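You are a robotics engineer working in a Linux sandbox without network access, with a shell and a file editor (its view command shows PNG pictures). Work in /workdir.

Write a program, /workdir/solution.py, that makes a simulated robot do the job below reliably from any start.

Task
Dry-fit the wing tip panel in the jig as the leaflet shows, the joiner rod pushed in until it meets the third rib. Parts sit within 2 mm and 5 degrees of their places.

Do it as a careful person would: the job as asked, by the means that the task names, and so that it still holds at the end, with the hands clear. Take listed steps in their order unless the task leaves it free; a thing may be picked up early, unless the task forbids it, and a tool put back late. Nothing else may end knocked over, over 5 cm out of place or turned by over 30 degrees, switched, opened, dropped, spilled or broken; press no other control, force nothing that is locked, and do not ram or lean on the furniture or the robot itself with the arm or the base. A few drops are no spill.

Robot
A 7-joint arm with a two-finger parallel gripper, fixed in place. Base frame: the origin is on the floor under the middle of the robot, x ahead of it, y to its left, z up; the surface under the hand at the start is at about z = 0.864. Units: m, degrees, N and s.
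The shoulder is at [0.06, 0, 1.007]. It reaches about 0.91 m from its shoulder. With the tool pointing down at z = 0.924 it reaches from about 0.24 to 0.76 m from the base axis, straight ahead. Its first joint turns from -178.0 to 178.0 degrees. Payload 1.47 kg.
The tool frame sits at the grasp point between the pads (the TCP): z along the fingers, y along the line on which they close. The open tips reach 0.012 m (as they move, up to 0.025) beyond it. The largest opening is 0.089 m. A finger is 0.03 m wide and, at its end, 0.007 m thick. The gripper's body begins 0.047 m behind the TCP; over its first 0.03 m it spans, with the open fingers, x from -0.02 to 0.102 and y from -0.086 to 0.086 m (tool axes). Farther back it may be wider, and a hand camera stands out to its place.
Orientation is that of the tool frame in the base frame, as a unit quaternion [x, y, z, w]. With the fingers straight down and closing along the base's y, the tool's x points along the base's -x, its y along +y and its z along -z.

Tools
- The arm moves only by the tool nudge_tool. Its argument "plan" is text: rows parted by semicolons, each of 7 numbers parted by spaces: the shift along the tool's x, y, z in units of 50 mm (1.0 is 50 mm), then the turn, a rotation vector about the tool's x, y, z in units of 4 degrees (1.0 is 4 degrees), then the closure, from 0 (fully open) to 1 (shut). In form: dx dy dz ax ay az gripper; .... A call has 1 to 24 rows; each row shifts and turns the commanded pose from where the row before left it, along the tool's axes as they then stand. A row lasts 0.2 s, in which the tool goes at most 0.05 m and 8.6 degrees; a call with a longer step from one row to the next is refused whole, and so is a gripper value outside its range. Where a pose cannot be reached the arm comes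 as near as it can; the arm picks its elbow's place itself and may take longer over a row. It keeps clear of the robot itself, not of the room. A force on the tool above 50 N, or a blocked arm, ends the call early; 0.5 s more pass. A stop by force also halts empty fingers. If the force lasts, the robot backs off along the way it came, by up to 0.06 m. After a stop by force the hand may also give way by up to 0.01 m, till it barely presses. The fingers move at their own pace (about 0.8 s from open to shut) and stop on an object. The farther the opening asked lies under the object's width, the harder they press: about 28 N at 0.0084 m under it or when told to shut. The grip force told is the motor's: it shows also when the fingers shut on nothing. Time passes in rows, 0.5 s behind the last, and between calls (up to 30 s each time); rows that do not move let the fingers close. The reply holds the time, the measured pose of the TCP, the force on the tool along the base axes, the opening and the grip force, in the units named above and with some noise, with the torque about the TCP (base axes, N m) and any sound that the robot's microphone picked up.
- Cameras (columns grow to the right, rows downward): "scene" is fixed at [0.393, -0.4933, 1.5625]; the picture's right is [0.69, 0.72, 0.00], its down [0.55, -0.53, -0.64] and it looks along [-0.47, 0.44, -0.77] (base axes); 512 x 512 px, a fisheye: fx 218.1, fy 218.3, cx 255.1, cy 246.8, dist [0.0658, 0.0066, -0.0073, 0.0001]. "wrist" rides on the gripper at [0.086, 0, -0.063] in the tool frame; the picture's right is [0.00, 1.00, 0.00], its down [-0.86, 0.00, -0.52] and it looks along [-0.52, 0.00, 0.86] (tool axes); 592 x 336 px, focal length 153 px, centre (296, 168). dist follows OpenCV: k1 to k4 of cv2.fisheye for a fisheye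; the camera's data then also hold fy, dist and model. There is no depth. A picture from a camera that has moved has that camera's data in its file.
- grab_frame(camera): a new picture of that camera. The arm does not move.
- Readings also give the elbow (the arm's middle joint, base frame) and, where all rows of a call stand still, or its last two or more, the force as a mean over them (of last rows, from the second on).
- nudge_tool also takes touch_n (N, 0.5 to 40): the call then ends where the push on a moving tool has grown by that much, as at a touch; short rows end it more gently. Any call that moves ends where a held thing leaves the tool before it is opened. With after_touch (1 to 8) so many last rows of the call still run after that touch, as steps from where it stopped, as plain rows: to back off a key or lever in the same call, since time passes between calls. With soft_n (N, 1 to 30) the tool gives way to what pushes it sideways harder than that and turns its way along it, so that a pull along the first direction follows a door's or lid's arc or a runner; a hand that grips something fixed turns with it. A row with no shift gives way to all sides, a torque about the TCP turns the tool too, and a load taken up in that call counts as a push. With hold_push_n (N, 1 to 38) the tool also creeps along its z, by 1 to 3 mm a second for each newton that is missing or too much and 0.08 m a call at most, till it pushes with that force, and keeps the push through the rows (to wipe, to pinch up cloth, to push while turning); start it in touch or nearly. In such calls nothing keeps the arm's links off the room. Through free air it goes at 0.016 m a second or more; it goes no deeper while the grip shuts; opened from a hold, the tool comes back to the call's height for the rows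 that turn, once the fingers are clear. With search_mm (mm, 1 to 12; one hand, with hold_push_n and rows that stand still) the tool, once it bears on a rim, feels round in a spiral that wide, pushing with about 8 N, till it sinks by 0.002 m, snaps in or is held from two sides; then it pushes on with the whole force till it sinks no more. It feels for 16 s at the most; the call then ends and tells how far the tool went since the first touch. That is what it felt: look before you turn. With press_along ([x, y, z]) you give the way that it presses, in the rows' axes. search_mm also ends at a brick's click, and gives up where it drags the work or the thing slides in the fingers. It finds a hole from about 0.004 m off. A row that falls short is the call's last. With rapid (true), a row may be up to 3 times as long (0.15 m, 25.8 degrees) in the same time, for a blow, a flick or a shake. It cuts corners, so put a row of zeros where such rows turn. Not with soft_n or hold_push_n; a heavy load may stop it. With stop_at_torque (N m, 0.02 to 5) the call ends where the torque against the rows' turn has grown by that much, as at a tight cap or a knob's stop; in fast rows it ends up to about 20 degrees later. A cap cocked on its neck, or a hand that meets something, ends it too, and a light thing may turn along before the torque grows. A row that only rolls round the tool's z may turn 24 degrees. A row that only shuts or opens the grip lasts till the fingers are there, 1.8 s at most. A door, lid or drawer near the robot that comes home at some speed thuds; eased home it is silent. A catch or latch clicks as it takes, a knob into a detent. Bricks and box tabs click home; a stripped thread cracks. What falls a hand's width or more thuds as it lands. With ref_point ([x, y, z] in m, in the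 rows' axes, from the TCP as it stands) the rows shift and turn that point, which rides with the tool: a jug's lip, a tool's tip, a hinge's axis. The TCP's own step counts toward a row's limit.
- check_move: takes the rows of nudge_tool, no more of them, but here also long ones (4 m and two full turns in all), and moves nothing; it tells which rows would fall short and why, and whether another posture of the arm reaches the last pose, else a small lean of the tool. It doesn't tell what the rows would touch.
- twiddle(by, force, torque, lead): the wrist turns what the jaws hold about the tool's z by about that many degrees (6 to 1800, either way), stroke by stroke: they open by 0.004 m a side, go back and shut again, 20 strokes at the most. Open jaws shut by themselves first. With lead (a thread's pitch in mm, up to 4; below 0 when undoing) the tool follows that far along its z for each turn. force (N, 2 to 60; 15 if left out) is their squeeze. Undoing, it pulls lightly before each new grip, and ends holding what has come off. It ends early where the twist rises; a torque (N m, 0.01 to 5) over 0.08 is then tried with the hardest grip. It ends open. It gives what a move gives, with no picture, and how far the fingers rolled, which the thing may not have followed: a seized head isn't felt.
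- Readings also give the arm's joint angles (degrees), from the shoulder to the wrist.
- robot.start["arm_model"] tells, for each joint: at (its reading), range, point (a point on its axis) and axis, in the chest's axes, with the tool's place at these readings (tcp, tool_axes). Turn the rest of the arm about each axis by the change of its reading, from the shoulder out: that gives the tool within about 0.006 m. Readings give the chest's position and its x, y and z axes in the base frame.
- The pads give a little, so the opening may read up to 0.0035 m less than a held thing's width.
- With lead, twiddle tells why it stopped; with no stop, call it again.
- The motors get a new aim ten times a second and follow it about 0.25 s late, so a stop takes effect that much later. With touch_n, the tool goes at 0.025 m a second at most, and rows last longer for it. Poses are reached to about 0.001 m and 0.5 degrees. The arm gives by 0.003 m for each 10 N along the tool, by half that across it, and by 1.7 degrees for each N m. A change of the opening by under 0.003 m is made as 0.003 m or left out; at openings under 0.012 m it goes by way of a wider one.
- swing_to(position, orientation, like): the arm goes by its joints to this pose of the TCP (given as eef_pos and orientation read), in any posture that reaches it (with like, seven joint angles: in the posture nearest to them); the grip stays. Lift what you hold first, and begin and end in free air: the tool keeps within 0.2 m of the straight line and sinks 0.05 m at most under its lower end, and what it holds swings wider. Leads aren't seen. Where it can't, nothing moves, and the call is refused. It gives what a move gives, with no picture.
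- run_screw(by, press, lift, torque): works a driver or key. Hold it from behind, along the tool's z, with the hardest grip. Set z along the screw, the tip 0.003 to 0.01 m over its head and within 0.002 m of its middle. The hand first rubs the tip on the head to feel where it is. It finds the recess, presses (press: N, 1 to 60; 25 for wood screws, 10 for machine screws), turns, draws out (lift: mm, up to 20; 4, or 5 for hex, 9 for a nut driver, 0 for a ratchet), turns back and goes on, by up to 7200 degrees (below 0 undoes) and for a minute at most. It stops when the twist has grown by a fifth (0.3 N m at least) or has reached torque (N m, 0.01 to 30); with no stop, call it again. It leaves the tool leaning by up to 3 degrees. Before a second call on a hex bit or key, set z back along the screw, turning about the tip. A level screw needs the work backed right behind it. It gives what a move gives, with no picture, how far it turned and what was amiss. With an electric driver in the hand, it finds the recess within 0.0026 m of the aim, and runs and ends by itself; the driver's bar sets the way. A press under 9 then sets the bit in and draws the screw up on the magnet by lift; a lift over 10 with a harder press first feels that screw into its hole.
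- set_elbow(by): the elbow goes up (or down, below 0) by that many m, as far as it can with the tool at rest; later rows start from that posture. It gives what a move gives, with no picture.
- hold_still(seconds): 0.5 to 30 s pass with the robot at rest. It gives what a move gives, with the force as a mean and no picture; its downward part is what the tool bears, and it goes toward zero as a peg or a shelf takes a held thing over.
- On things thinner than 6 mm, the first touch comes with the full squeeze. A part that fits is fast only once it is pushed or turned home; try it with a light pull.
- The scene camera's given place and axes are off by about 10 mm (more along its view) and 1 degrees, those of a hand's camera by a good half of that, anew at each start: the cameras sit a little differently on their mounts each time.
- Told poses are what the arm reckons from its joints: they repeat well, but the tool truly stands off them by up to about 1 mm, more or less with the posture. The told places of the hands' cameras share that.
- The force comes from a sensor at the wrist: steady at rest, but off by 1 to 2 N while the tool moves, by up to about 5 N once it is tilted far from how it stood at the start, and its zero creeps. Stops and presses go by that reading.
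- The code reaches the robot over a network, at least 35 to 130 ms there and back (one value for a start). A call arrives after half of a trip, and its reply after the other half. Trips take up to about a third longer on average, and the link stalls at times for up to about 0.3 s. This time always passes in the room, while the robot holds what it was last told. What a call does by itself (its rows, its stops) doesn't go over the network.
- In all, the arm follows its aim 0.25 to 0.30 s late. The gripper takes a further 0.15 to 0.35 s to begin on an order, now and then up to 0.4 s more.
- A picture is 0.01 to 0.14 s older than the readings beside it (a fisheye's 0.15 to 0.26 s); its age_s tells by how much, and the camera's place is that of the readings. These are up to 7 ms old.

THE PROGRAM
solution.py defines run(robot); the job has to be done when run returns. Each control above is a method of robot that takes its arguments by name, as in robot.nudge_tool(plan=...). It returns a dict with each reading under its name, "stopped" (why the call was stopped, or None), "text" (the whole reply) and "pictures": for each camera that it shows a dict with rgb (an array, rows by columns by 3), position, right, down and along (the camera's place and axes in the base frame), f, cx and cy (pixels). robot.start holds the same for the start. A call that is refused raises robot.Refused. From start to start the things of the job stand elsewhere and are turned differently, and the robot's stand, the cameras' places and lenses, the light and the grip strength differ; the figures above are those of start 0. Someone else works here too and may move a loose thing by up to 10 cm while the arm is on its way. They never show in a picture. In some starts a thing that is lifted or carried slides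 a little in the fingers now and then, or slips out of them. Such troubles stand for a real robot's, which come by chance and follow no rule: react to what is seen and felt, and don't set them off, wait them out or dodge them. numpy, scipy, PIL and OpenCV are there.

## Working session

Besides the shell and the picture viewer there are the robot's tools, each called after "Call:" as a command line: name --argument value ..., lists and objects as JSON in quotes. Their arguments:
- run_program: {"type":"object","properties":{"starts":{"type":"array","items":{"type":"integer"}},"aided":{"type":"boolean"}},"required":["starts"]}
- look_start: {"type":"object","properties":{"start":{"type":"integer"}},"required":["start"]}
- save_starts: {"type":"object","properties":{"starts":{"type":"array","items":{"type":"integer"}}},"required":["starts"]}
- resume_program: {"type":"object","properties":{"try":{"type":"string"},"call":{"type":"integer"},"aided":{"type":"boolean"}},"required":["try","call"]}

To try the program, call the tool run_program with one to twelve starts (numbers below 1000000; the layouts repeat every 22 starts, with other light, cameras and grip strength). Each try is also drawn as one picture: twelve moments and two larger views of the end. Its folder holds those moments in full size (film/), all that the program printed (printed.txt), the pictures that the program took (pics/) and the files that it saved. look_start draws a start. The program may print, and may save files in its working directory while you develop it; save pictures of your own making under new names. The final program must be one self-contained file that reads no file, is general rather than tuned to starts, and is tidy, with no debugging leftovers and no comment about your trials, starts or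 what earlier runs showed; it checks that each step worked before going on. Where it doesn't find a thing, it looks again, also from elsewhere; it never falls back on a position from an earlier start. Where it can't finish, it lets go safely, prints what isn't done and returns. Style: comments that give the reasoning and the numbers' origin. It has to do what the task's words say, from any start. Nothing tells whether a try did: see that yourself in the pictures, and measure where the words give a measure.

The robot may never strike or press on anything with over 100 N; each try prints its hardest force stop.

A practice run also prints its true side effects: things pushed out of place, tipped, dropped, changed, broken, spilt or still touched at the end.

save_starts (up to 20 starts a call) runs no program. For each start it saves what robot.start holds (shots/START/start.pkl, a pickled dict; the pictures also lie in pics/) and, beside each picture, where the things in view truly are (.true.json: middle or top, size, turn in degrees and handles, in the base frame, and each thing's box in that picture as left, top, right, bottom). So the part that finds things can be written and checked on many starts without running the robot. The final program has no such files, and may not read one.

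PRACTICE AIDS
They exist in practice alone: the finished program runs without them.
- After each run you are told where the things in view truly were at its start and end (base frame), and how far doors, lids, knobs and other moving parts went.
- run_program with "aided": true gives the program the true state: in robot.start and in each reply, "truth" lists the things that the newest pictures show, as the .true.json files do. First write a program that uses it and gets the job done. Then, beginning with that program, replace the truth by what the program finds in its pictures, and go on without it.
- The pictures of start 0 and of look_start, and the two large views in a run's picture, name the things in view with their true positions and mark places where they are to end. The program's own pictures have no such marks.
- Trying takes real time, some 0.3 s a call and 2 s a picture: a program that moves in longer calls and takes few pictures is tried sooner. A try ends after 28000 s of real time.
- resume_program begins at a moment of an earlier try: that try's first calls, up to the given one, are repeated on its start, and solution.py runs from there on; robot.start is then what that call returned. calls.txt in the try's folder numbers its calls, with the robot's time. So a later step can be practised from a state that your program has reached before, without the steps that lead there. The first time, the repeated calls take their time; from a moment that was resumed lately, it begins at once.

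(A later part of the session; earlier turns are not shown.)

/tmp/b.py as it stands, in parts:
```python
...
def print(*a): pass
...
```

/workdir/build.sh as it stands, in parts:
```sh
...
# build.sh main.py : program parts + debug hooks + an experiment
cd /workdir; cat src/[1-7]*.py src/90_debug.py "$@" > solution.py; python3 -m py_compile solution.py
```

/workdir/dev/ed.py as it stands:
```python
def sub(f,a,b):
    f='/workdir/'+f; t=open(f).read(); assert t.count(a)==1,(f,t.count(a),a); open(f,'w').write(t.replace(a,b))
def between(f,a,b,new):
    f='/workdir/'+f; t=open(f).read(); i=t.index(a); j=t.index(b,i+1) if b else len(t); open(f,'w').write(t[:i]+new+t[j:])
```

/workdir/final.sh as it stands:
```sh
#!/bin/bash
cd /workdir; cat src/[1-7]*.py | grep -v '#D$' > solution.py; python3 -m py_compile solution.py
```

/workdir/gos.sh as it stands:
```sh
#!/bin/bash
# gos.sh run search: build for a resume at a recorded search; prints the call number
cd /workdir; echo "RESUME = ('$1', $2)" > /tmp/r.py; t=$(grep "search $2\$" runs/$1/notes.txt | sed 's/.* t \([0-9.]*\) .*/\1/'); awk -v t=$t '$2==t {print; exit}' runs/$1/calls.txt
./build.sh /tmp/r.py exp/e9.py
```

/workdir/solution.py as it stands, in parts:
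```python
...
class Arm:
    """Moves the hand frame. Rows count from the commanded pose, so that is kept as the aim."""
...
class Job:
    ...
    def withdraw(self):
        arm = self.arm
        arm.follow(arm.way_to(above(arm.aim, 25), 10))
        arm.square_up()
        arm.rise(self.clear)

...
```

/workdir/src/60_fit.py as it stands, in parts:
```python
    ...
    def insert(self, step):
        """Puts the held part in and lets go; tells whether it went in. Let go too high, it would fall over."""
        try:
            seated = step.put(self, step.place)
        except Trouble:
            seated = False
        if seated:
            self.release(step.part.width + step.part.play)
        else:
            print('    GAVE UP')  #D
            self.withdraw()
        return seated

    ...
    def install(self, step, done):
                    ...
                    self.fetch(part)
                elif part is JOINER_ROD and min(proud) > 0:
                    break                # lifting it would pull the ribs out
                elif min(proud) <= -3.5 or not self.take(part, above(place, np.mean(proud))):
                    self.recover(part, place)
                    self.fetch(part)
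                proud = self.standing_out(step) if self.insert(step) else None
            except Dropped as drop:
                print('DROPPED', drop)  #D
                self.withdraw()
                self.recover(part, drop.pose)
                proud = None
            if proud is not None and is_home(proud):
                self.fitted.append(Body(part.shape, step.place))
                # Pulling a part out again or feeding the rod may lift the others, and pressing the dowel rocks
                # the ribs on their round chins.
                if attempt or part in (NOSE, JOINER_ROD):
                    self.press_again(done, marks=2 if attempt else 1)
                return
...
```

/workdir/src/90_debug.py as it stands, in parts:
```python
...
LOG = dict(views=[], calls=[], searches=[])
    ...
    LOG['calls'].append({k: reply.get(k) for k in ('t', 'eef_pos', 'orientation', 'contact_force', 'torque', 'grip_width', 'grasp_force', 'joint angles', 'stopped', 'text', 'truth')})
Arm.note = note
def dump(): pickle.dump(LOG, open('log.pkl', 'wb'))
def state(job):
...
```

View /workdir/v/b.png

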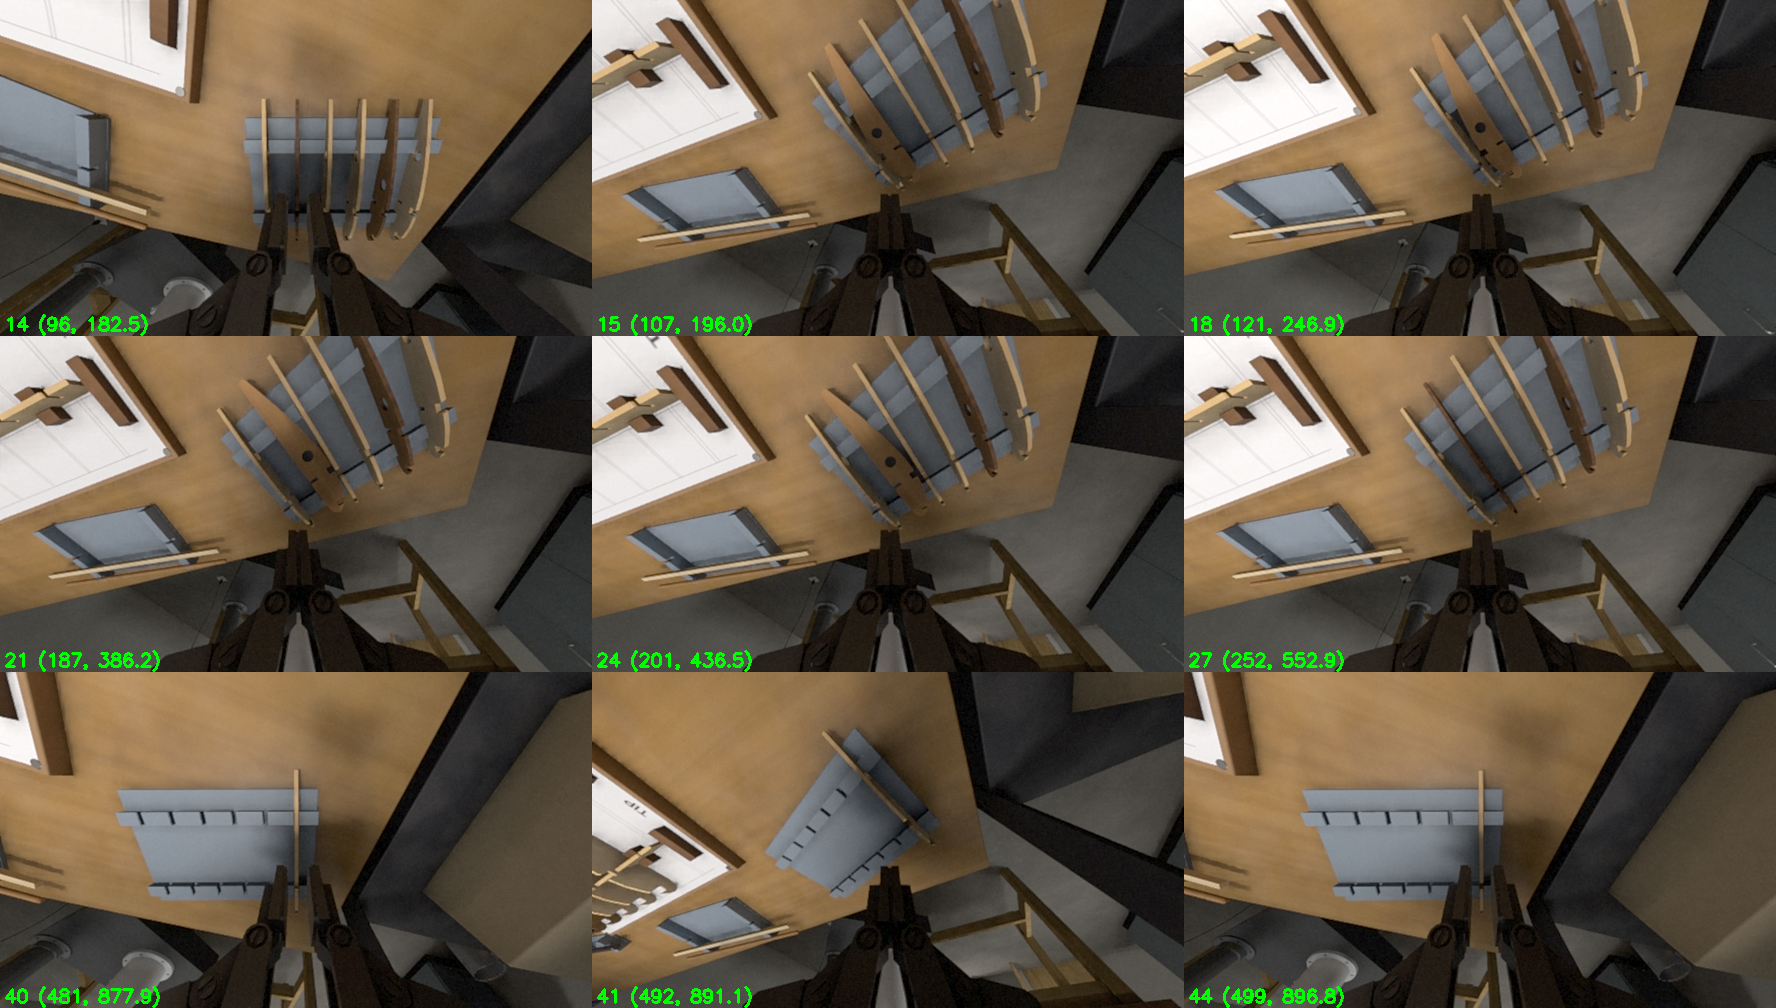

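View /workdir/v/a.png

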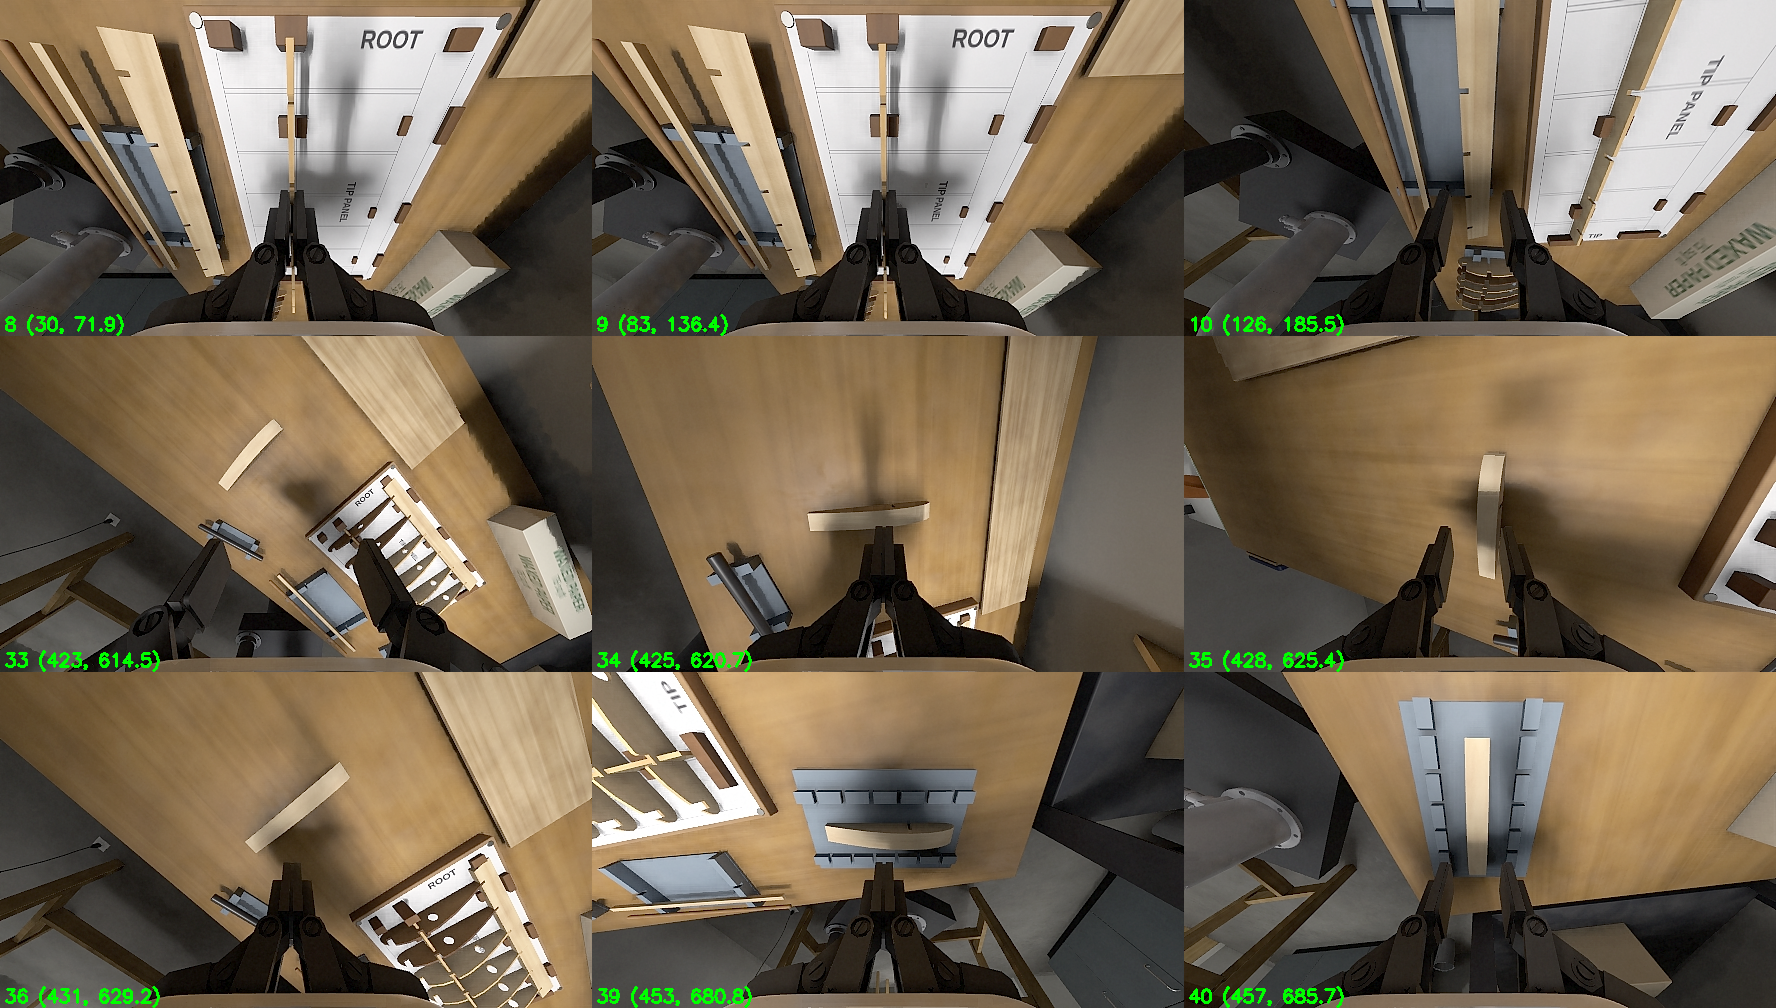

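```bash
cd /workdir; cat > /tmp/e.py <<'E'
exec(open('/workdir/dev/ed.py').read())
sub('src/60_fit.py','''                print('DROPPED', drop)  #D
                self.withdraw()
''','''                print(f"Fetching it back: {drop}.")
                self.withdraw()
''')
sub('src/60_fit.py','''            print('    GAVE UP')  #D
''','''            print(f"The {step.part.name} did not go in.")
''')
sub('src/90_debug.py','''Arm.note = note
''','''    if len(LOG['calls']) > globals().get('CAP_CALLS', 1e9): raise RuntimeError('call cap')
Arm.note = note
''')
E
python3 /tmp/e.py; ./gos.sh 045_start97 4; echo "CAP_CALLS = 220" >> solution.py
```

```text
708 1069.9 s swing_to
```

Call:
resume_program --try "045_start97" --call 708 --aided true

```text
start 97: the program ran to its end; ended at 1248 s after 125 calls; force stops 0; side effects: none; picture: runs/056_start97/film.png
truly, at the start (base frame, m): slotted main spar middle [0.289, 0.392, 0.884], turned -52.0 degrees; notched trailing edge middle [0.315, 0.413, 0.886], turned -52.0 degrees; bored root rib middle [0.582, 0.19, 0.886], turned -27.0 degrees; bored root rib middle [0.507, 0.228, 0.886], turned -27.0 degrees; outer rib middle [0.482, 0.241, 0.886], turned -27.0 degrees; outer rib middle [0.532, 0.216, 0.886], turned -27.0 degrees; outer rib middle [0.557, 0.203, 0.886], turned -27.0 degrees; outer rib middle [0.607, 0.177, 0.886], turned -27.0 degrees; slotted tip block middle [0.066, 0.771, 0.877], turned -100.0 degrees; leading edge dowel middle [0.252, 0.363, 0.883], turned -52.0 degrees; square top spar middle [0.27, 0.377, 0.883], turned -52.0 degrees; carbon joiner rod middle [0.152, 0.631, 0.884], turned -59.0 degrees; stick rest middle [0.287, 0.391, 0.873], turned -52.0 degrees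; joiner rest middle [0.153, 0.632, 0.873], turned -59.0 degrees
truly, at the end (base frame, m): slotted main spar middle [0.386, 0.498, 0.889], turned -45.0 degrees; notched trailing edge middle [0.461, 0.574, 0.884], turned -45.0 degrees; bored root rib middle [0.351, 0.569, 0.893], turned -45.0 degrees; bored root rib middle [0.315, 0.604, 0.893], turned -45.0 degrees; outer rib middle [0.386, 0.533, 0.893], turned -45.0 degrees; outer rib middle [0.421, 0.498, 0.893], turned -45.0 degrees; outer rib middle [0.456, 0.463, 0.893], turned -45.0 degrees; outer rib middle [0.492, 0.428, 0.893], turned -45.0 degrees; slotted tip block middle [0.498, 0.416, 0.893], turned -44.0 degrees; leading edge dowel middle [0.35, 0.479, 0.893], turned -45.0 degrees; square top spar middle [0.378, 0.505, 0.904], turned -45.0 degrees; carbon joiner rod middle [0.338, 0.58, 0.892], turned 135.0 degrees; stick rest middle [0.287, 0.39, 0.873], turned -52.0 degrees; wing panel leaflet middle [0.618, 0.646, 1.179], turned -45.0 degrees; joiner rest middle [0.153, 0.632, 0.873], turned -58.0 degrees; waxed paper carton middle [0.686, 0.502, 0.889], turned -51.0 degrees
finished
```

```bash
cd /workdir; grep -v elbow runs/056_start97/notes.txt | cut -c1-120 | head -20; ./final.sh; awk 'length>120' solution.py; grep -n "print" solution.py
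```

```text
  look over [-262.38 -105.38   63.8   166.41    0.      0.  ] t 1070.8 search 0
   stand [-0.51 -0.79 -1.   -0.06  0.03  0.04] 0.7
   part [ 4.86  0.87  0.16 -0.28 -0.08 -0.  ] 0.91
joiner rod stand [ 0.08  0.51 -0.33 -0.22 -0.05 -0.44] 0.8
   part [ 5.52  0.07 -0.08  0.01 -0.03 -0.  ] 0.9
   grip 10.0 [ 0.2  0.  -0.1] [-0.1   0.18 -0.4   0.21  0.06  0.1 ]
    down True -0.3 [ 0.07  0.17 -0.31  0.04  0.1   0.21] [ 0.34 -0.21  0.2 ]
joiner rod stand [ 0.24 -0.07 -0.87  0.41  0.1  -0.53] 0.8
   part [-0.25  0.11 -0.29 -0.06 -0.03 -0.02] 0.97
   grip 10.0 [ 0.2  0.3 -0.2] [ 0.24 -0.28 -0.13 -0.14  0.06  0.1 ]
    plan True -2.95 [-0.14  0.14 -0.5 ]
    peck 0.0 0.0 [ 6.79 -9.58 12.59  0.21 -0.11  0.09] [-0.28 -0.14 -0.4 ]
    eased True [-247.35   -9.1     3.1     0.21   -0.16    7.13] [-0.   -0.14  0.  ]
    eased True [-208.74   -9.54    3.1     0.32   -0.17    7.14] [-0.21 -0.21 -0.3 ]
    peck 0.0 0.0 [ 6.35 -9.95 11.69  0.21 -0.11  0.09] [ 0.   0.  -0.4]
    eased True [-197.85   -9.41    3.3     0.21   -0.16    7.13] [-0.21 -0.07  0.  ]
    fed [-52.01  -9.82  12.12   0.21  -0.22   0.13] [-0.35  0.07 -0.3 ]
    pushed 0.04 [-1.13  0.14 -0.2 ]
   heights [0.]
   press (-100, -40, 26.6)
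1559:            print(f"The {step.part.name} did not go in.")
1588:                print(f"Fetching it back: {drop}.")
1667:        print("The panel is dry-fitted, with the joiner rod against the third rib.")
1670:        print(f"Not done: {trouble}. Not fitted: {', '.join(left) or 'nothing'}.")
1674:            print(f"The hand could not be brought clear: {trouble}.")
```

Call:
run_program --starts '[201,211,212,213,214,215,216,217,218,219,220,221]'

```text
start 201: the program ran to its end; ended at 1008 s after 690 calls; force stops 0; side effects: none; picture: runs/057_start201/film.png
truly, at the start (base frame, m): slotted main spar middle [0.116, 0.417, 0.884], turned -47.0 degrees; notched trailing edge middle [0.14, 0.44, 0.886], turned -47.0 degrees; bored root rib middle [0.479, 0.205, 0.886], turned -27.0 degrees; bored root rib middle [0.404, 0.243, 0.886], turned -27.0 degrees; outer rib middle [0.379, 0.256, 0.886], turned -27.0 degrees; outer rib middle [0.429, 0.231, 0.886], turned -27.0 degrees; outer rib middle [0.454, 0.218, 0.886], turned -27.0 degrees; outer rib middle [0.504, 0.193, 0.886], turned -27.0 degrees; slotted tip block middle [0.039, 0.669, 0.877], turned -143.0 degrees; leading edge dowel middle [0.081, 0.384, 0.883], turned -47.0 degrees; square top spar middle [0.098, 0.4, 0.883], turned -47.0 degrees; carbon joiner rod middle [-0.094, 0.614, 0.884], turned -58.0 degrees; stick rest middle [0.114, 0.416, 0.873], turned -47.0 degrees; rib holder middle [0.44, 0.222, 0.872], turned -27.0 degrees; wing panel leaflet middle [0.476, 0.646, 1.179], turned -45.0 degrees
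truly, at the end (base frame, m): slotted main spar middle [0.244, 0.498, 0.889], turned -45.0 degrees; notched trailing edge middle [0.32, 0.574, 0.884], turned -45.0 degrees; bored root rib middle [0.208, 0.569, 0.893], turned -45.0 degrees; bored root rib middle [0.173, 0.604, 0.893], turned -45.0 degrees; outer rib middle [0.244, 0.533, 0.893], turned -45.0 degrees; outer rib middle [0.279, 0.498, 0.893], turned -45.0 degrees; outer rib middle [0.315, 0.463, 0.893], turned -45.0 degrees; outer rib middle [0.35, 0.428, 0.893], turned -45.0 degrees; slotted tip block middle [0.356, 0.417, 0.893], turned -45.0 degrees; leading edge dowel middle [0.208, 0.479, 0.893], turned -45.0 degrees; square top spar middle [0.235, 0.506, 0.904], turned -45.0 degrees; carbon joiner rod middle [0.196, 0.579, 0.892], turned 135.0 degrees; stick rest middle [0.114, 0.416, 0.873], turned -47.0 degrees; wing panel leaflet middle [0.476, 0.646, 1.179], turned -45.0 degrees; waxed paper carton middle [0.544, 0.502, 0.889], turned -51.0 degrees; rib holder middle [0.442, 0.221, 0.872], turned -26.0 degrees
Fetching it back: the rib 6 of the holder slipped out of the fingers.
The panel is dry-fitted, with the joiner rod against the third rib.

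start 211: the program ran to its end; ended at 954 s after 662 calls; force stops 0; side effects: none; picture: runs/057_start211/film.png
truly, at the start (base frame, m): slotted main spar middle [0.214, 0.398, 0.884], turned -39.0 degrees; notched trailing edge middle [0.236, 0.425, 0.886], turned -39.0 degrees; bored root rib middle [0.603, 0.257, 0.886], turned -57.0 degrees; bored root rib middle [0.557, 0.328, 0.886], turned -57.0 degrees; outer rib middle [0.541, 0.351, 0.886], turned -57.0 degrees; outer rib middle [0.572, 0.304, 0.886], turned -57.0 degrees; outer rib middle [0.588, 0.281, 0.886], turned -57.0 degrees; outer rib middle [0.618, 0.234, 0.886], turned -57.0 degrees; slotted tip block middle [0.096, 0.764, 0.877], turned 35.0 degrees; leading edge dowel middle [0.184, 0.362, 0.883], turned -39.0 degrees; square top spar middle [0.199, 0.38, 0.883], turned -39.0 degrees; carbon joiner rod middle [0.018, 0.622, 0.884], turned -54.0 degrees; rib holder middle [0.578, 0.291, 0.872], turned -57.0 degrees
truly, at the end (base frame, m): slotted main spar middle [0.315, 0.498, 0.889], turned -45.0 degrees; notched trailing edge middle [0.39, 0.574, 0.884], turned -45.0 degrees; bored root rib middle [0.279, 0.569, 0.893], turned -45.0 degrees; bored root rib middle [0.244, 0.604, 0.893], turned -45.0 degrees; outer rib middle [0.315, 0.533, 0.893], turned -45.0 degrees; outer rib middle [0.35, 0.498, 0.893], turned -45.0 degrees; outer rib middle [0.385, 0.463, 0.893], turned -45.0 degrees; outer rib middle [0.421, 0.428, 0.893], turned -45.0 degrees; slotted tip block middle [0.427, 0.416, 0.893], turned -45.0 degrees; leading edge dowel middle [0.278, 0.478, 0.893], turned -45.0 degrees; square top spar middle [0.306, 0.506, 0.904], turned -45.0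 degrees; carbon joiner rod middle [0.267, 0.579, 0.892], turned 135.0 degrees; stick rest middle [0.213, 0.397, 0.873], turned -39.0 degrees; wing panel leaflet middle [0.556, 0.639, 1.179], turned -47.0 degrees; waxed paper carton middle [0.615, 0.502, 0.889], turned -51.0 degrees; rib holder middle [0.577, 0.292, 0.872], turned -56.0 degrees
The panel is dry-fitted, with the joiner rod against the third rib.

start 212: the program ran to its end; ended at 1445 s after 911 calls; force stops 0; side effects: none; picture: runs/057_start212/film.png
truly, at the start (base frame, m): slotted main spar middle [0.273, 0.423, 0.884], turned -45.0 degrees; notched trailing edge middle [0.297, 0.447, 0.886], turned -45.0 degrees; bored root rib middle [0.632, 0.252, 0.886], turned -16.0 degrees; bored root rib middle [0.552, 0.275, 0.886], turned -16.0 degrees; outer rib middle [0.525, 0.283, 0.886], turned -16.0 degrees; outer rib middle [0.579, 0.267, 0.886], turned -16.0 degrees; outer rib middle [0.605, 0.259, 0.886], turned -16.0 degrees; outer rib middle [0.659, 0.244, 0.886], turned -16.0 degrees; slotted tip block middle [0.156, 0.689, 0.877], turned -103.0 degrees; leading edge dowel middle [0.239, 0.389, 0.883], turned -45.0 degrees; square top spar middle [0.256, 0.406, 0.883], turned -45.0 degrees; stick rest middle [0.271, 0.421, 0.873], turned -45.0 degrees; rib holder middle [0.591, 0.261, 0.872], turned -16.0 degrees; wing panel leaflet middle [0.613, 0.649, 1.179], turned -46.0 degrees
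truly, at the end (base frame, m): slotted main spar middle [0.385, 0.498, 0.889], turned -45.0 degrees; notched trailing edge middle [0.461, 0.574, 0.884], turned -45.0 degrees; bored root rib middle [0.35, 0.569, 0.893], turned -45.0 degrees; bored root rib middle [0.315, 0.604, 0.893], turned -45.0 degrees; outer rib middle [0.386, 0.534, 0.893], turned -45.0 degrees; outer rib middle [0.421, 0.498, 0.893], turned -45.0 degrees; outer rib middle [0.456, 0.463, 0.893], turned -45.0 degrees; outer rib middle [0.491, 0.427, 0.893], turned -45.0 degrees; slotted tip block middle [0.497, 0.416, 0.893], turned -45.0 degrees; leading edge dowel middle [0.349, 0.479, 0.893], turned -45.0 degrees; square top spar middle [0.377, 0.506, 0.904], turned -45.0 degrees; carbon joiner rod middle [0.338, 0.58, 0.892], turned 135.0 degrees; stick rest middle [0.273, 0.423, 0.873], turned -45.0 degrees; wing panel leaflet middle [0.613, 0.649, 1.179], turned -46.0 degrees; waxed paper carton middle [0.686, 0.502, 0.889], turned -51.0 degrees; upper right workbench drawer middle [0.354, 0.47, 0.72], slid to 0.0 (shut 0.0, open 0.3)
truly, parts that move: upper right workbench drawer slides from 0 (shut) to 300 (open) mm: 0 at the start, 0 to 0 on the way, 0 at the end; lower right workbench drawer slides from 0 (shut) to 300 (open) mm: 0 at the start, 0 to 0 on the way, 0 at the end; upper left workbench drawer slides from 0 (shut) to 300 (open) mm: 0 at the start, 0 to 0 on the way, 0 at the end
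The joiner rod did not go in.
The panel is dry-fitted, with the joiner rod against the third rib.

start 213: the program ran to its end; ended at 980 s after 675 calls; force stops 0; side effects: none; picture: runs/057_start213/film.png
truly, at the start (base frame, m): slotted main spar middle [0.237, 0.378, 0.884], turned -44.0 degrees; notched trailing edge middle [0.261, 0.402, 0.886], turned -44.0 degrees; bored root rib middle [0.515, 0.133, 0.886], turned -61.0 degrees; bored root rib middle [0.474, 0.207, 0.886], turned -61.0 degrees; outer rib middle [0.461, 0.231, 0.886], turned -61.0 degrees; outer rib middle [0.488, 0.182, 0.886], turned -61.0 degrees; outer rib middle [0.502, 0.158, 0.886], turned -61.0 degrees; outer rib middle [0.529, 0.109, 0.886], turned -61.0 degrees; slotted tip block middle [0.174, 0.71, 0.877], turned -123.0 degrees; leading edge dowel middle [0.204, 0.344, 0.883], turned -44.0 degrees; square top spar middle [0.221, 0.361, 0.883], turned -44.0 degrees; carbon joiner rod middle [0.038, 0.619, 0.884], turned -20.0 degrees; stick rest middle [0.236, 0.376, 0.873], turned -44.0 degrees; joiner rest middle [0.039, 0.62, 0.873], turned -20.0 degrees; wing panel leaflet middle [0.578, 0.616, 1.179], turned -45.0 degrees
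truly, at the end (base frame, m): slotted main spar middle [0.35, 0.463, 0.889], turned -45.0 degrees; notched trailing edge middle [0.426, 0.539, 0.884], turned -45.0 degrees; bored root rib middle [0.315, 0.533, 0.893], turned -45.0 degrees; bored root rib middle [0.28, 0.569, 0.893], turned -45.0 degrees; outer rib middle [0.35, 0.498, 0.893], turned -45.0 degrees; outer rib middle [0.385, 0.463, 0.893], turned -45.0 degrees; outer rib middle [0.421, 0.428, 0.893], turned -45.0 degrees; outer rib middle [0.456, 0.392, 0.893], turned -45.0 degrees; slotted tip block middle [0.462, 0.382, 0.893], turned -45.0 degrees; leading edge dowel middle [0.314, 0.443, 0.893], turned -45.0 degrees; square top spar middle [0.342, 0.471, 0.904], turned -45.0 degrees; carbon joiner rod middle [0.302, 0.544, 0.892], turned 135.0 degrees; stick rest middle [0.236, 0.376, 0.873], turned -44.0 degrees; wing panel leaflet middle [0.578, 0.616, 1.179], turned -45.0 degrees; waxed paper carton middle [0.65, 0.467, 0.889], turned -51.0 degrees; upper right workbench drawer middle [0.319, 0.434, 0.72], slid to 0.0 (shut 0.0, open 0.3)
truly, parts that move: upper right workbench drawer slides from 0 (shut) to 300 (open) mm: 0 at the start, 0 to 0 on the way, 0 at the end; lower right workbench drawer slides from 0 (shut) to 300 (open) mm: 0 at the start, 0 to 0 on the way, 0 at the end
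The panel is dry-fitted, with the joiner rod against the third rib.

start 214: the program ran to its end; ended at 1232 s after 829 calls; force stops 0; side effects: none; picture: runs/057_start214/film.png
truly, at the start (base frame, m): slotted main spar middle [0.215, 0.401, 0.884], turned -47.0 degrees; notched trailing edge middle [0.24, 0.424, 0.886], turned -47.0 degrees; bored root rib middle [0.485, 0.215, 0.886], turned -48.0 degrees; bored root rib middle [0.429, 0.278, 0.886], turned -48.0 degrees; outer rib middle [0.411, 0.299, 0.886], turned -48.0 degrees; outer rib middle [0.448, 0.257, 0.886], turned -48.0 degrees; outer rib middle [0.467, 0.236, 0.886], turned -48.0 degrees; outer rib middle [0.504, 0.194, 0.886], turned -48.0 degrees; slotted tip block middle [0.04, 0.707, 0.877], turned 90.0 degrees; leading edge dowel middle [0.181, 0.368, 0.883], turned -47.0 degrees; square top spar middle [0.198, 0.384, 0.883], turned -47.0 degrees; carbon joiner rod middle [0.019, 0.549, 0.884], turned -43.0 degrees; stick rest middle [0.214, 0.399, 0.873], turned -47.0 degrees; joiner rest middle [0.02, 0.55, 0.873], turned -43.0 degrees; rib holder middle [0.455, 0.245, 0.872], turned -48.0 degrees; wing panel leaflet middle [0.547, 0.646, 1.179], turned -45.0 degrees
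truly, at the end (base frame, m): slotted main spar middle [0.315, 0.498, 0.889], turned -45.0 degrees; notched trailing edge middle [0.391, 0.574, 0.884], turned -45.0 degrees; bored root rib middle [0.279, 0.568, 0.893], turned -45.0 degrees; bored root rib middle [0.244, 0.604, 0.893], turned -45.0 degrees; outer rib middle [0.315, 0.533, 0.893], turned -45.0 degrees; outer rib middle [0.35, 0.498, 0.893], turned -45.0 degrees; outer rib middle [0.385, 0.463, 0.893], turned -45.0 degrees; outer rib middle [0.421, 0.427, 0.893], turned -45.0 degrees; slotted tip block middle [0.427, 0.416, 0.893], turned -45.0 degrees; leading edge dowel middle [0.278, 0.478, 0.893], turned -45.0 degrees; square top spar middle [0.307, 0.505, 0.904], turned -45.0 degrees; carbon joiner rod middle [0.267, 0.579, 0.892], turned 135.0 degrees; stick rest middle [0.214, 0.399, 0.873], turned -47.0 degrees; wing panel leaflet middle [0.547, 0.646, 1.179], turned -45.0 degrees; rib holder middle [0.456, 0.244, 0.872], turned -48.0 degrees; waxed paper carton middle [0.615, 0.502, 0.889], turned -51.0 degrees
The panel is dry-fitted, with the joiner rod against the third rib.

start 215: the program ran to its end; ended at 1536 s after 947 calls; force stops 0; side effects: none; picture: runs/057_start215/film.png
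truly, at the start (base frame, m): slotted main spar middle [0.175, 0.431, 0.884], turned -52.0 degrees; notched trailing edge middle [0.202, 0.452, 0.886], turned -52.0 degrees; bored root rib middle [0.522, 0.392, 0.886], turned -44.0 degrees; bored root rib middle [0.462, 0.451, 0.886], turned -44.0 degrees; outer rib middle [0.442, 0.471, 0.886], turned -44.0 degrees; outer rib middle [0.482, 0.432, 0.886], turned -44.0 degrees; outer rib middle [0.502, 0.412, 0.886], turned -44.0 degrees; outer rib middle [0.542, 0.373, 0.886], turned -44.0 degrees; slotted tip block middle [-0.084, 0.769, 0.877], turned 125.0 degrees; leading edge dowel middle [0.137, 0.402, 0.883], turned -52.0 degrees; square top spar middle [0.156, 0.416, 0.883], turned -52.0 degrees; carbon joiner rod middle [0.02, 0.707, 0.884], turned -63.0 degrees; stick rest middle [0.173, 0.43, 0.873], turned -52.0 degrees; joiner rest middle [0.021, 0.707, 0.873], turned -63.0 degrees
truly, at the end (base frame, m): slotted main spar middle [0.244, 0.569, 0.889], turned -45.0 degrees; notched trailing edge middle [0.319, 0.644, 0.884], turned -45.0 degrees; bored root rib middle [0.208, 0.639, 0.893], turned -45.0 degrees; bored root rib middle [0.173, 0.674, 0.893], turned -45.0 degrees; outer rib middle [0.244, 0.604, 0.893], turned -45.0 degrees; outer rib middle [0.279, 0.569, 0.893], turned -45.0 degrees; outer rib middle [0.314, 0.533, 0.893], turned -45.0 degrees; outer rib middle [0.35, 0.498, 0.893], turned -45.0 degrees; slotted tip block middle [0.356, 0.487, 0.893], turned -45.0 degrees; leading edge dowel middle [0.208, 0.549, 0.893], turned -45.0 degrees; square top spar middle [0.236, 0.576, 0.904], turned -45.0 degrees; carbon joiner rod middle [0.196, 0.65, 0.892], turned 135.0 degrees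; stick rest middle [0.173, 0.429, 0.873], turned -52.0 degrees; wing panel leaflet middle [0.476, 0.717, 1.179], turned -45.0 degrees; rib holder middle [0.49, 0.421, 0.872], turned -45.0 degrees; waxed paper carton middle [0.544, 0.573, 0.889], turned -51.0 degrees
Fetching it back: the rib 4 of the holder slipped out of the fingers.
Fetching it back: the rib 4 of the holder slipped out of the fingers.
Fetching it back: the rib 6 of the holder slipped out of the fingers.
The panel is dry-fitted, with the joiner rod against the third rib.

start 216: the program ran to its end; ended at 25 s after 9 calls; force stops 4, the hardest at 81 N; side effects: none; picture: runs/057_start216/film.png
truly, at the start (base frame, m): slotted main spar middle [0.476, 0.179, 0.884], turned -95.0 degrees; notched trailing edge middle [0.51, 0.176, 0.886], turned -95.0 degrees; bored root rib middle [0.683, -0.133, 0.886], turned -77.0 degrees; bored root rib middle [0.664, -0.051, 0.886], turned -77.0 degrees; outer rib middle [0.658, -0.024, 0.886], turned -77.0 degrees; outer rib middle [0.67, -0.078, 0.886], turned -77.0 degrees; outer rib middle [0.677, -0.105, 0.886], turned -77.0 degrees; outer rib middle [0.69, -0.16, 0.886], turned -77.0 degrees; slotted tip block middle [0.471, 0.578, 0.877], turned 5.0 degrees; leading edge dowel middle [0.429, 0.183, 0.883], turned -95.0 degrees; square top spar middle [0.453, 0.181, 0.883], turned -95.0 degrees; carbon joiner rod middle [0.526, 0.573, 0.884], turned -97.0 degrees; kit box middle [0.65, -0.57, 1.342], turned -92.0 degrees
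truly, at the end (base frame, m): slotted main spar middle [0.476, 0.179, 0.884], turned -95.0 degrees; notched trailing edge middle [0.51, 0.176, 0.886], turned -95.0 degrees; bored root rib middle [0.683, -0.133, 0.886], turned -77.0 degrees; bored root rib middle [0.664, -0.051, 0.886], turned -77.0 degrees; outer rib middle [0.658, -0.024, 0.886], turned -77.0 degrees; outer rib middle [0.67, -0.078, 0.886], turned -77.0 degrees; outer rib middle [0.677, -0.105, 0.886], turned -77.0 degrees; outer rib middle [0.69, -0.16, 0.886], turned -77.0 degrees; slotted tip block middle [0.471, 0.578, 0.877], turned 5.0 degrees; leading edge dowel middle [0.429, 0.183, 0.883], turned -95.0 degrees; square top spar middle [0.453, 0.181, 0.883], turned -95.0 degrees; carbon joiner rod middle [0.526, 0.573, 0.884], turned -97.0 degrees; kit box middle [0.65, -0.57, 1.342], turned -92.0 degrees
Not done: the arm did not get through (stopped in row 3: the force on the tool passed its limit at 57 N (the readings are from after the stop); the commanded pose is now the measured one). Not fitted: main spar, trailing edge, rib 1 of the holder, rib 2 of the holder, rib 3 of the holder, rib 4 of the holder, rib 5 of the holder, rib 6 of the holder, tip block, leading edge dowel, top spar, joiner rod.

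start 217: the program ran to its end; ended at 985 s after 634 calls; force stops 0; side effects: none; picture: runs/057_start217/film.png
truly, at the start (base frame, m): slotted main spar middle [0.213, 0.381, 0.884], turned -44.0 degrees; notched trailing edge middle [0.236, 0.405, 0.886], turned -44.0 degrees; bored root rib middle [0.558, 0.236, 0.886], turned -64.0 degrees; bored root rib middle [0.521, 0.311, 0.886], turned -64.0 degrees; outer rib middle [0.509, 0.336, 0.886], turned -64.0 degrees; outer rib middle [0.533, 0.286, 0.886], turned -64.0 degrees; outer rib middle [0.546, 0.261, 0.886], turned -64.0 degrees; outer rib middle [0.571, 0.21, 0.886], turned -64.0 degrees; slotted tip block middle [0.065, 0.756, 0.877], turned 109.0 degrees; leading edge dowel middle [0.179, 0.347, 0.883], turned -44.0 degrees; square top spar middle [0.196, 0.364, 0.883], turned -44.0 degrees; carbon joiner rod middle [0.059, 0.564, 0.884], turned -54.0 degrees; stick rest middle [0.211, 0.379, 0.873], turned -44.0 degrees; joiner rest middle [0.06, 0.565, 0.873], turned -54.0 degrees; upper right workbench drawer middle [0.283, 0.47, 0.72], slid to 0.0 (shut 0.0, open 0.3); wing panel leaflet middle [0.547, 0.646, 1.179], turned -45.0 degrees
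truly, at the end (base frame, m): slotted main spar middle [0.315, 0.498, 0.889], turned -45.0 degrees; notched trailing edge middle [0.39, 0.574, 0.884], turned -45.0 degrees; bored root rib middle [0.28, 0.569, 0.893], turned -45.0 degrees; bored root rib middle [0.244, 0.604, 0.893], turned -45.0 degrees; outer rib middle [0.315, 0.533, 0.893], turned -45.0 degrees; outer rib middle [0.35, 0.498, 0.893], turned -45.0 degrees; outer rib middle [0.385, 0.463, 0.893], turned -45.0 degrees; outer rib middle [0.421, 0.428, 0.893], turned -45.0 degrees; slotted tip block middle [0.426, 0.417, 0.893], turned -45.0 degrees; leading edge dowel middle [0.278, 0.479, 0.893], turned -45.0 degrees; square top spar middle [0.307, 0.506, 0.904], turned -45.0 degrees; carbon joiner rod middle [0.267, 0.58, 0.892], turned 135.0 degrees; stick rest middle [0.211, 0.379, 0.873], turned -45.0 degrees; wing panel leaflet middle [0.547, 0.646, 1.179], turned -45.0 degrees; joiner rest middle [0.06, 0.565, 0.873], turned -54.0 degrees; waxed paper carton middle [0.615, 0.502, 0.889], turned -51.0 degrees
truly, parts that move: upper right workbench drawer slides from 0 (shut) to 300 (open) mm: 0 at the start, 0 to 0 on the way, 0 at the end
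The panel is dry-fitted, with the joiner rod against the third rib.

start 218: the program ran to its end; ended at 1731 s after 1123 calls; force stops 0; side effects: none; picture: runs/057_start218/film.png
truly, at the start (base frame, m): slotted main spar middle [0.285, 0.389, 0.884], turned -37.0 degrees; notched trailing edge middle [0.306, 0.416, 0.886], turned -37.0 degrees; bored root rib middle [0.643, 0.316, 0.886], turned -12.0 degrees; bored root rib middle [0.56, 0.333, 0.886], turned -12.0 degrees; outer rib middle [0.533, 0.339, 0.886], turned -12.0 degrees; outer rib middle [0.588, 0.327, 0.886], turned -12.0 degrees; outer rib middle [0.615, 0.322, 0.886], turned -12.0 degrees; outer rib middle [0.67, 0.31, 0.886], turned -12.0 degrees; slotted tip block middle [0.154, 0.762, 0.877], turned -8.0 degrees; leading edge dowel middle [0.257, 0.351, 0.883], turned -37.0 degrees; square top spar middle [0.271, 0.37, 0.883], turned -37.0 degrees; carbon joiner rod middle [0.063, 0.556, 0.884], turned -53.0 degrees; stick rest middle [0.284, 0.388, 0.873], turned -37.0 degrees; joiner rest middle [0.064, 0.557, 0.873], turned -53.0 degrees
truly, at the end (base frame, m): slotted main spar middle [0.35, 0.534, 0.889], turned -45.0 degrees; notched trailing edge middle [0.425, 0.609, 0.884], turned -45.0 degrees; bored root rib middle [0.315, 0.604, 0.893], turned -45.0 degrees; bored root rib middle [0.28, 0.64, 0.893], turned -45.0 degrees; outer rib middle [0.35, 0.569, 0.893], turned -45.0 degrees; outer rib middle [0.385, 0.534, 0.893], turned -45.0 degrees; outer rib middle [0.421, 0.498, 0.893], turned -45.0 degrees; outer rib middle [0.456, 0.463, 0.893], turned -45.0 degrees; slotted tip block middle [0.462, 0.452, 0.893], turned -45.0 degrees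; leading edge dowel middle [0.314, 0.514, 0.893], turned -45.0 degrees; square top spar middle [0.342, 0.542, 0.904], turned -45.0 degrees; carbon joiner rod middle [0.303, 0.615, 0.892], turned 135.0 degrees; stick rest middle [0.284, 0.388, 0.873], turned -37.0 degrees; wing panel leaflet middle [0.582, 0.674, 1.179], turned -46.0 degrees; joiner rest middle [0.07, 0.562, 0.873], turned -66.0 degrees; waxed paper carton middle [0.65, 0.538, 0.889], turned -51.0 degrees
truly, parts that move: upper right workbench drawer slides from 0 (shut) to 300 (open) mm: 0 at the start, 0 to 0 on the way, 0 at the end
Fetching it back: the rib 6 of the holder slipped out of the fingers.
The joiner rod did not go in.
The panel is dry-fitted, with the joiner rod against the third rib.

start 219: the program ran to its end; ended at 926 s after 611 calls; force stops 0; side effects: none; picture: runs/057_start219/film.png
truly, at the start (base frame, m): slotted main spar middle [0.28, 0.343, 0.884], turned -45.0 degrees; notched trailing edge middle [0.304, 0.367, 0.886], turned -45.0 degrees; bored root rib middle [0.611, 0.131, 0.886], turned -59.0 degrees; bored root rib middle [0.567, 0.203, 0.886], turned -59.0 degrees; outer rib middle [0.553, 0.227, 0.886], turned -59.0 degrees; outer rib middle [0.582, 0.179, 0.886], turned -59.0 degrees; outer rib middle [0.596, 0.155, 0.886], turned -59.0 degrees; outer rib middle [0.625, 0.107, 0.886], turned -59.0 degrees; slotted tip block middle [0.184, 0.641, 0.877], turned -179.0 degrees; leading edge dowel middle [0.246, 0.31, 0.883], turned -45.0 degrees; square top spar middle [0.263, 0.326, 0.883], turned -45.0 degrees; carbon joiner rod middle [0.071, 0.61, 0.884], turned -33.0 degrees; stick rest middle [0.278, 0.342,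 0.873], turned -45.0 degrees
truly, at the end (base frame, m): slotted main spar middle [0.386, 0.428, 0.889], turned -45.0 degrees; notched trailing edge middle [0.461, 0.503, 0.884], turned -45.0 degrees; bored root rib middle [0.35, 0.498, 0.893], turned -45.0 degrees; bored root rib middle [0.315, 0.533, 0.893], turned -45.0 degrees; outer rib middle [0.386, 0.463, 0.893], turned -45.0 degrees; outer rib middle [0.421, 0.428, 0.893], turned -45.0 degrees; outer rib middle [0.456, 0.392, 0.893], turned -45.0 degrees; outer rib middle [0.491, 0.357, 0.893], turned -45.0 degrees; slotted tip block middle [0.497, 0.346, 0.893], turned -45.0 degrees; leading edge dowel middle [0.35, 0.407, 0.893], turned -45.0 degrees; square top spar middle [0.377, 0.435, 0.904], turned -45.0 degrees; carbon joiner rod middle [0.338, 0.509, 0.892], turned 135.0 degrees; stick rest middle [0.279, 0.343, 0.873], turned -44.0 degrees; wing panel leaflet middle [0.618, 0.579, 1.179], turned -46.0 degrees; waxed paper carton middle [0.686, 0.432, 0.889], turned -51.0 degrees; rib holder middle [0.587, 0.166, 0.872], turned -59.0 degrees
truly, parts that move: upper right workbench drawer slides from 0 (shut) to 300 (open) mm: 0 at the start, 0 to 0 on the way, 0 at the end
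The panel is dry-fitted, with the joiner rod against the third rib.

start 220: the program ran to its end; ended at 952 s after 634 calls; force stops 0; side effects: none; picture: runs/057_start220/film.png
truly, at the start (base frame, m): slotted main spar middle [0.282, 0.33, 0.884], turned -48.0 degrees; notched trailing edge middle [0.307, 0.353, 0.886], turned -48.0 degrees; bored root rib middle [0.566, 0.118, 0.886], turned -72.0 degrees; bored root rib middle [0.54, 0.198, 0.886], turned -72.0 degrees; outer rib middle [0.532, 0.225, 0.886], turned -72.0 degrees; outer rib middle [0.549, 0.172, 0.886], turned -72.0 degrees; outer rib middle [0.558, 0.145, 0.886], turned -72.0 degrees; outer rib middle [0.575, 0.092, 0.886], turned -72.0 degrees; slotted tip block middle [0.028, 0.746, 0.877], turned 132.0 degrees; leading edge dowel middle [0.246, 0.299, 0.883], turned -48.0 degrees; square top spar middle [0.264, 0.314, 0.883], turned -48.0 degrees; carbon joiner rod middle [0.146, 0.624, 0.884], turned -19.0 degrees; stick rest middle [0.28, 0.329, 0.873], turned -48.0 degrees; rib holder middle [0.551, 0.158, 0.872], turned -72.0 degrees
truly, at the end (base frame, m): slotted main spar middle [0.386, 0.428, 0.889], turned -45.0 degrees; notched trailing edge middle [0.461, 0.503, 0.884], turned -45.0 degrees; bored root rib middle [0.35, 0.498, 0.893], turned -45.0 degrees; bored root rib middle [0.315, 0.533, 0.893], turned -45.0 degrees; outer rib middle [0.386, 0.463, 0.893], turned -45.0 degrees; outer rib middle [0.421, 0.428, 0.893], turned -45.0 degrees; outer rib middle [0.456, 0.392, 0.893], turned -45.0 degrees; outer rib middle [0.491, 0.357, 0.893], turned -45.0 degrees; slotted tip block middle [0.497, 0.347, 0.893], turned -45.0 degrees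; leading edge dowel middle [0.349, 0.408, 0.893], turned -45.0 degrees; square top spar middle [0.377, 0.435, 0.904], turned -45.0 degrees; carbon joiner rod middle [0.338, 0.509, 0.892], turned 135.0 degrees; stick rest middle [0.28, 0.329, 0.873], turned -48.0 degrees; wing panel leaflet middle [0.617, 0.576, 1.179], turned -45.0 degrees; waxed paper carton middle [0.686, 0.432, 0.889], turned -51.0 degrees; rib holder middle [0.551, 0.158, 0.872], turned -72.0 degrees
truly, parts that move: upper right workbench drawer slides from 0 (shut) to 300 (open) mm: 0 at the start, 0 to 0 on the way, 0 at the end
The panel is dry-fitted, with the joiner rod against the third rib.

start 221: the program ran to its end; ended at 1146 s after 747 calls; force stops 0; side effects: none; picture: runs/057_start221/film.png
truly, at the start (base frame, m): slotted main spar middle [0.308, 0.372, 0.884], turned -48.0 degrees; notched trailing edge middle [0.333, 0.395, 0.886], turned -48.0 degrees; bored root rib middle [0.664, 0.244, 0.886], turned -30.0 degrees; bored root rib middle [0.591, 0.286, 0.886], turned -30.0 degrees; outer rib middle [0.567, 0.3, 0.886], turned -30.0 degrees; outer rib middle [0.615, 0.272, 0.886], turned -30.0 degrees; outer rib middle [0.64, 0.258, 0.886], turned -30.0 degrees; outer rib middle [0.688, 0.23, 0.886], turned -30.0 degrees; slotted tip block middle [0.112, 0.791, 0.877], turned 35.0 degrees; leading edge dowel middle [0.273, 0.34, 0.883], turned -48.0 degrees; square top spar middle [0.29, 0.356, 0.883], turned -48.0 degrees; carbon joiner rod middle [0.069, 0.554, 0.884], turned -38.0 degrees
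truly, at the end (base frame, m): slotted main spar middle [0.386, 0.498, 0.889], turned -45.0 degrees; notched trailing edge middle [0.461, 0.574, 0.884], turned -45.0 degrees; bored root rib middle [0.35, 0.569, 0.893], turned -45.0 degrees; bored root rib middle [0.315, 0.604, 0.893], turned -45.0 degrees; outer rib middle [0.386, 0.534, 0.893], turned -45.0 degrees; outer rib middle [0.421, 0.498, 0.893], turned -45.0 degrees; outer rib middle [0.456, 0.463, 0.893], turned -45.0 degrees; outer rib middle [0.491, 0.428, 0.893], turned -45.0 degrees; slotted tip block middle [0.498, 0.416, 0.893], turned -45.0 degrees; leading edge dowel middle [0.35, 0.479, 0.893], turned -45.0 degrees; square top spar middle [0.378, 0.505, 0.904], turned -45.0 degrees; carbon joiner rod middle [0.338, 0.58, 0.892], turned 135.0 degrees; stick rest middle [0.307, 0.371, 0.873], turned -47.0 degrees; wing panel leaflet middle [0.609, 0.652, 1.179], turned -46.0 degrees; waxed paper carton middle [0.686, 0.502, 0.889], turned -51.0 degrees; joiner rest middle [0.069, 0.555, 0.873], turned -38.0 degrees
truly, parts that move: upper right workbench drawer slides from 0 (shut) to 300 (open) mm: 0 at the start, 0 to 0 on the way, 0 at the end
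Fetching it back: the rib 3 of the holder slipped out of the fingers.
The panel is dry-fitted, with the joiner rod against the third rib.
```

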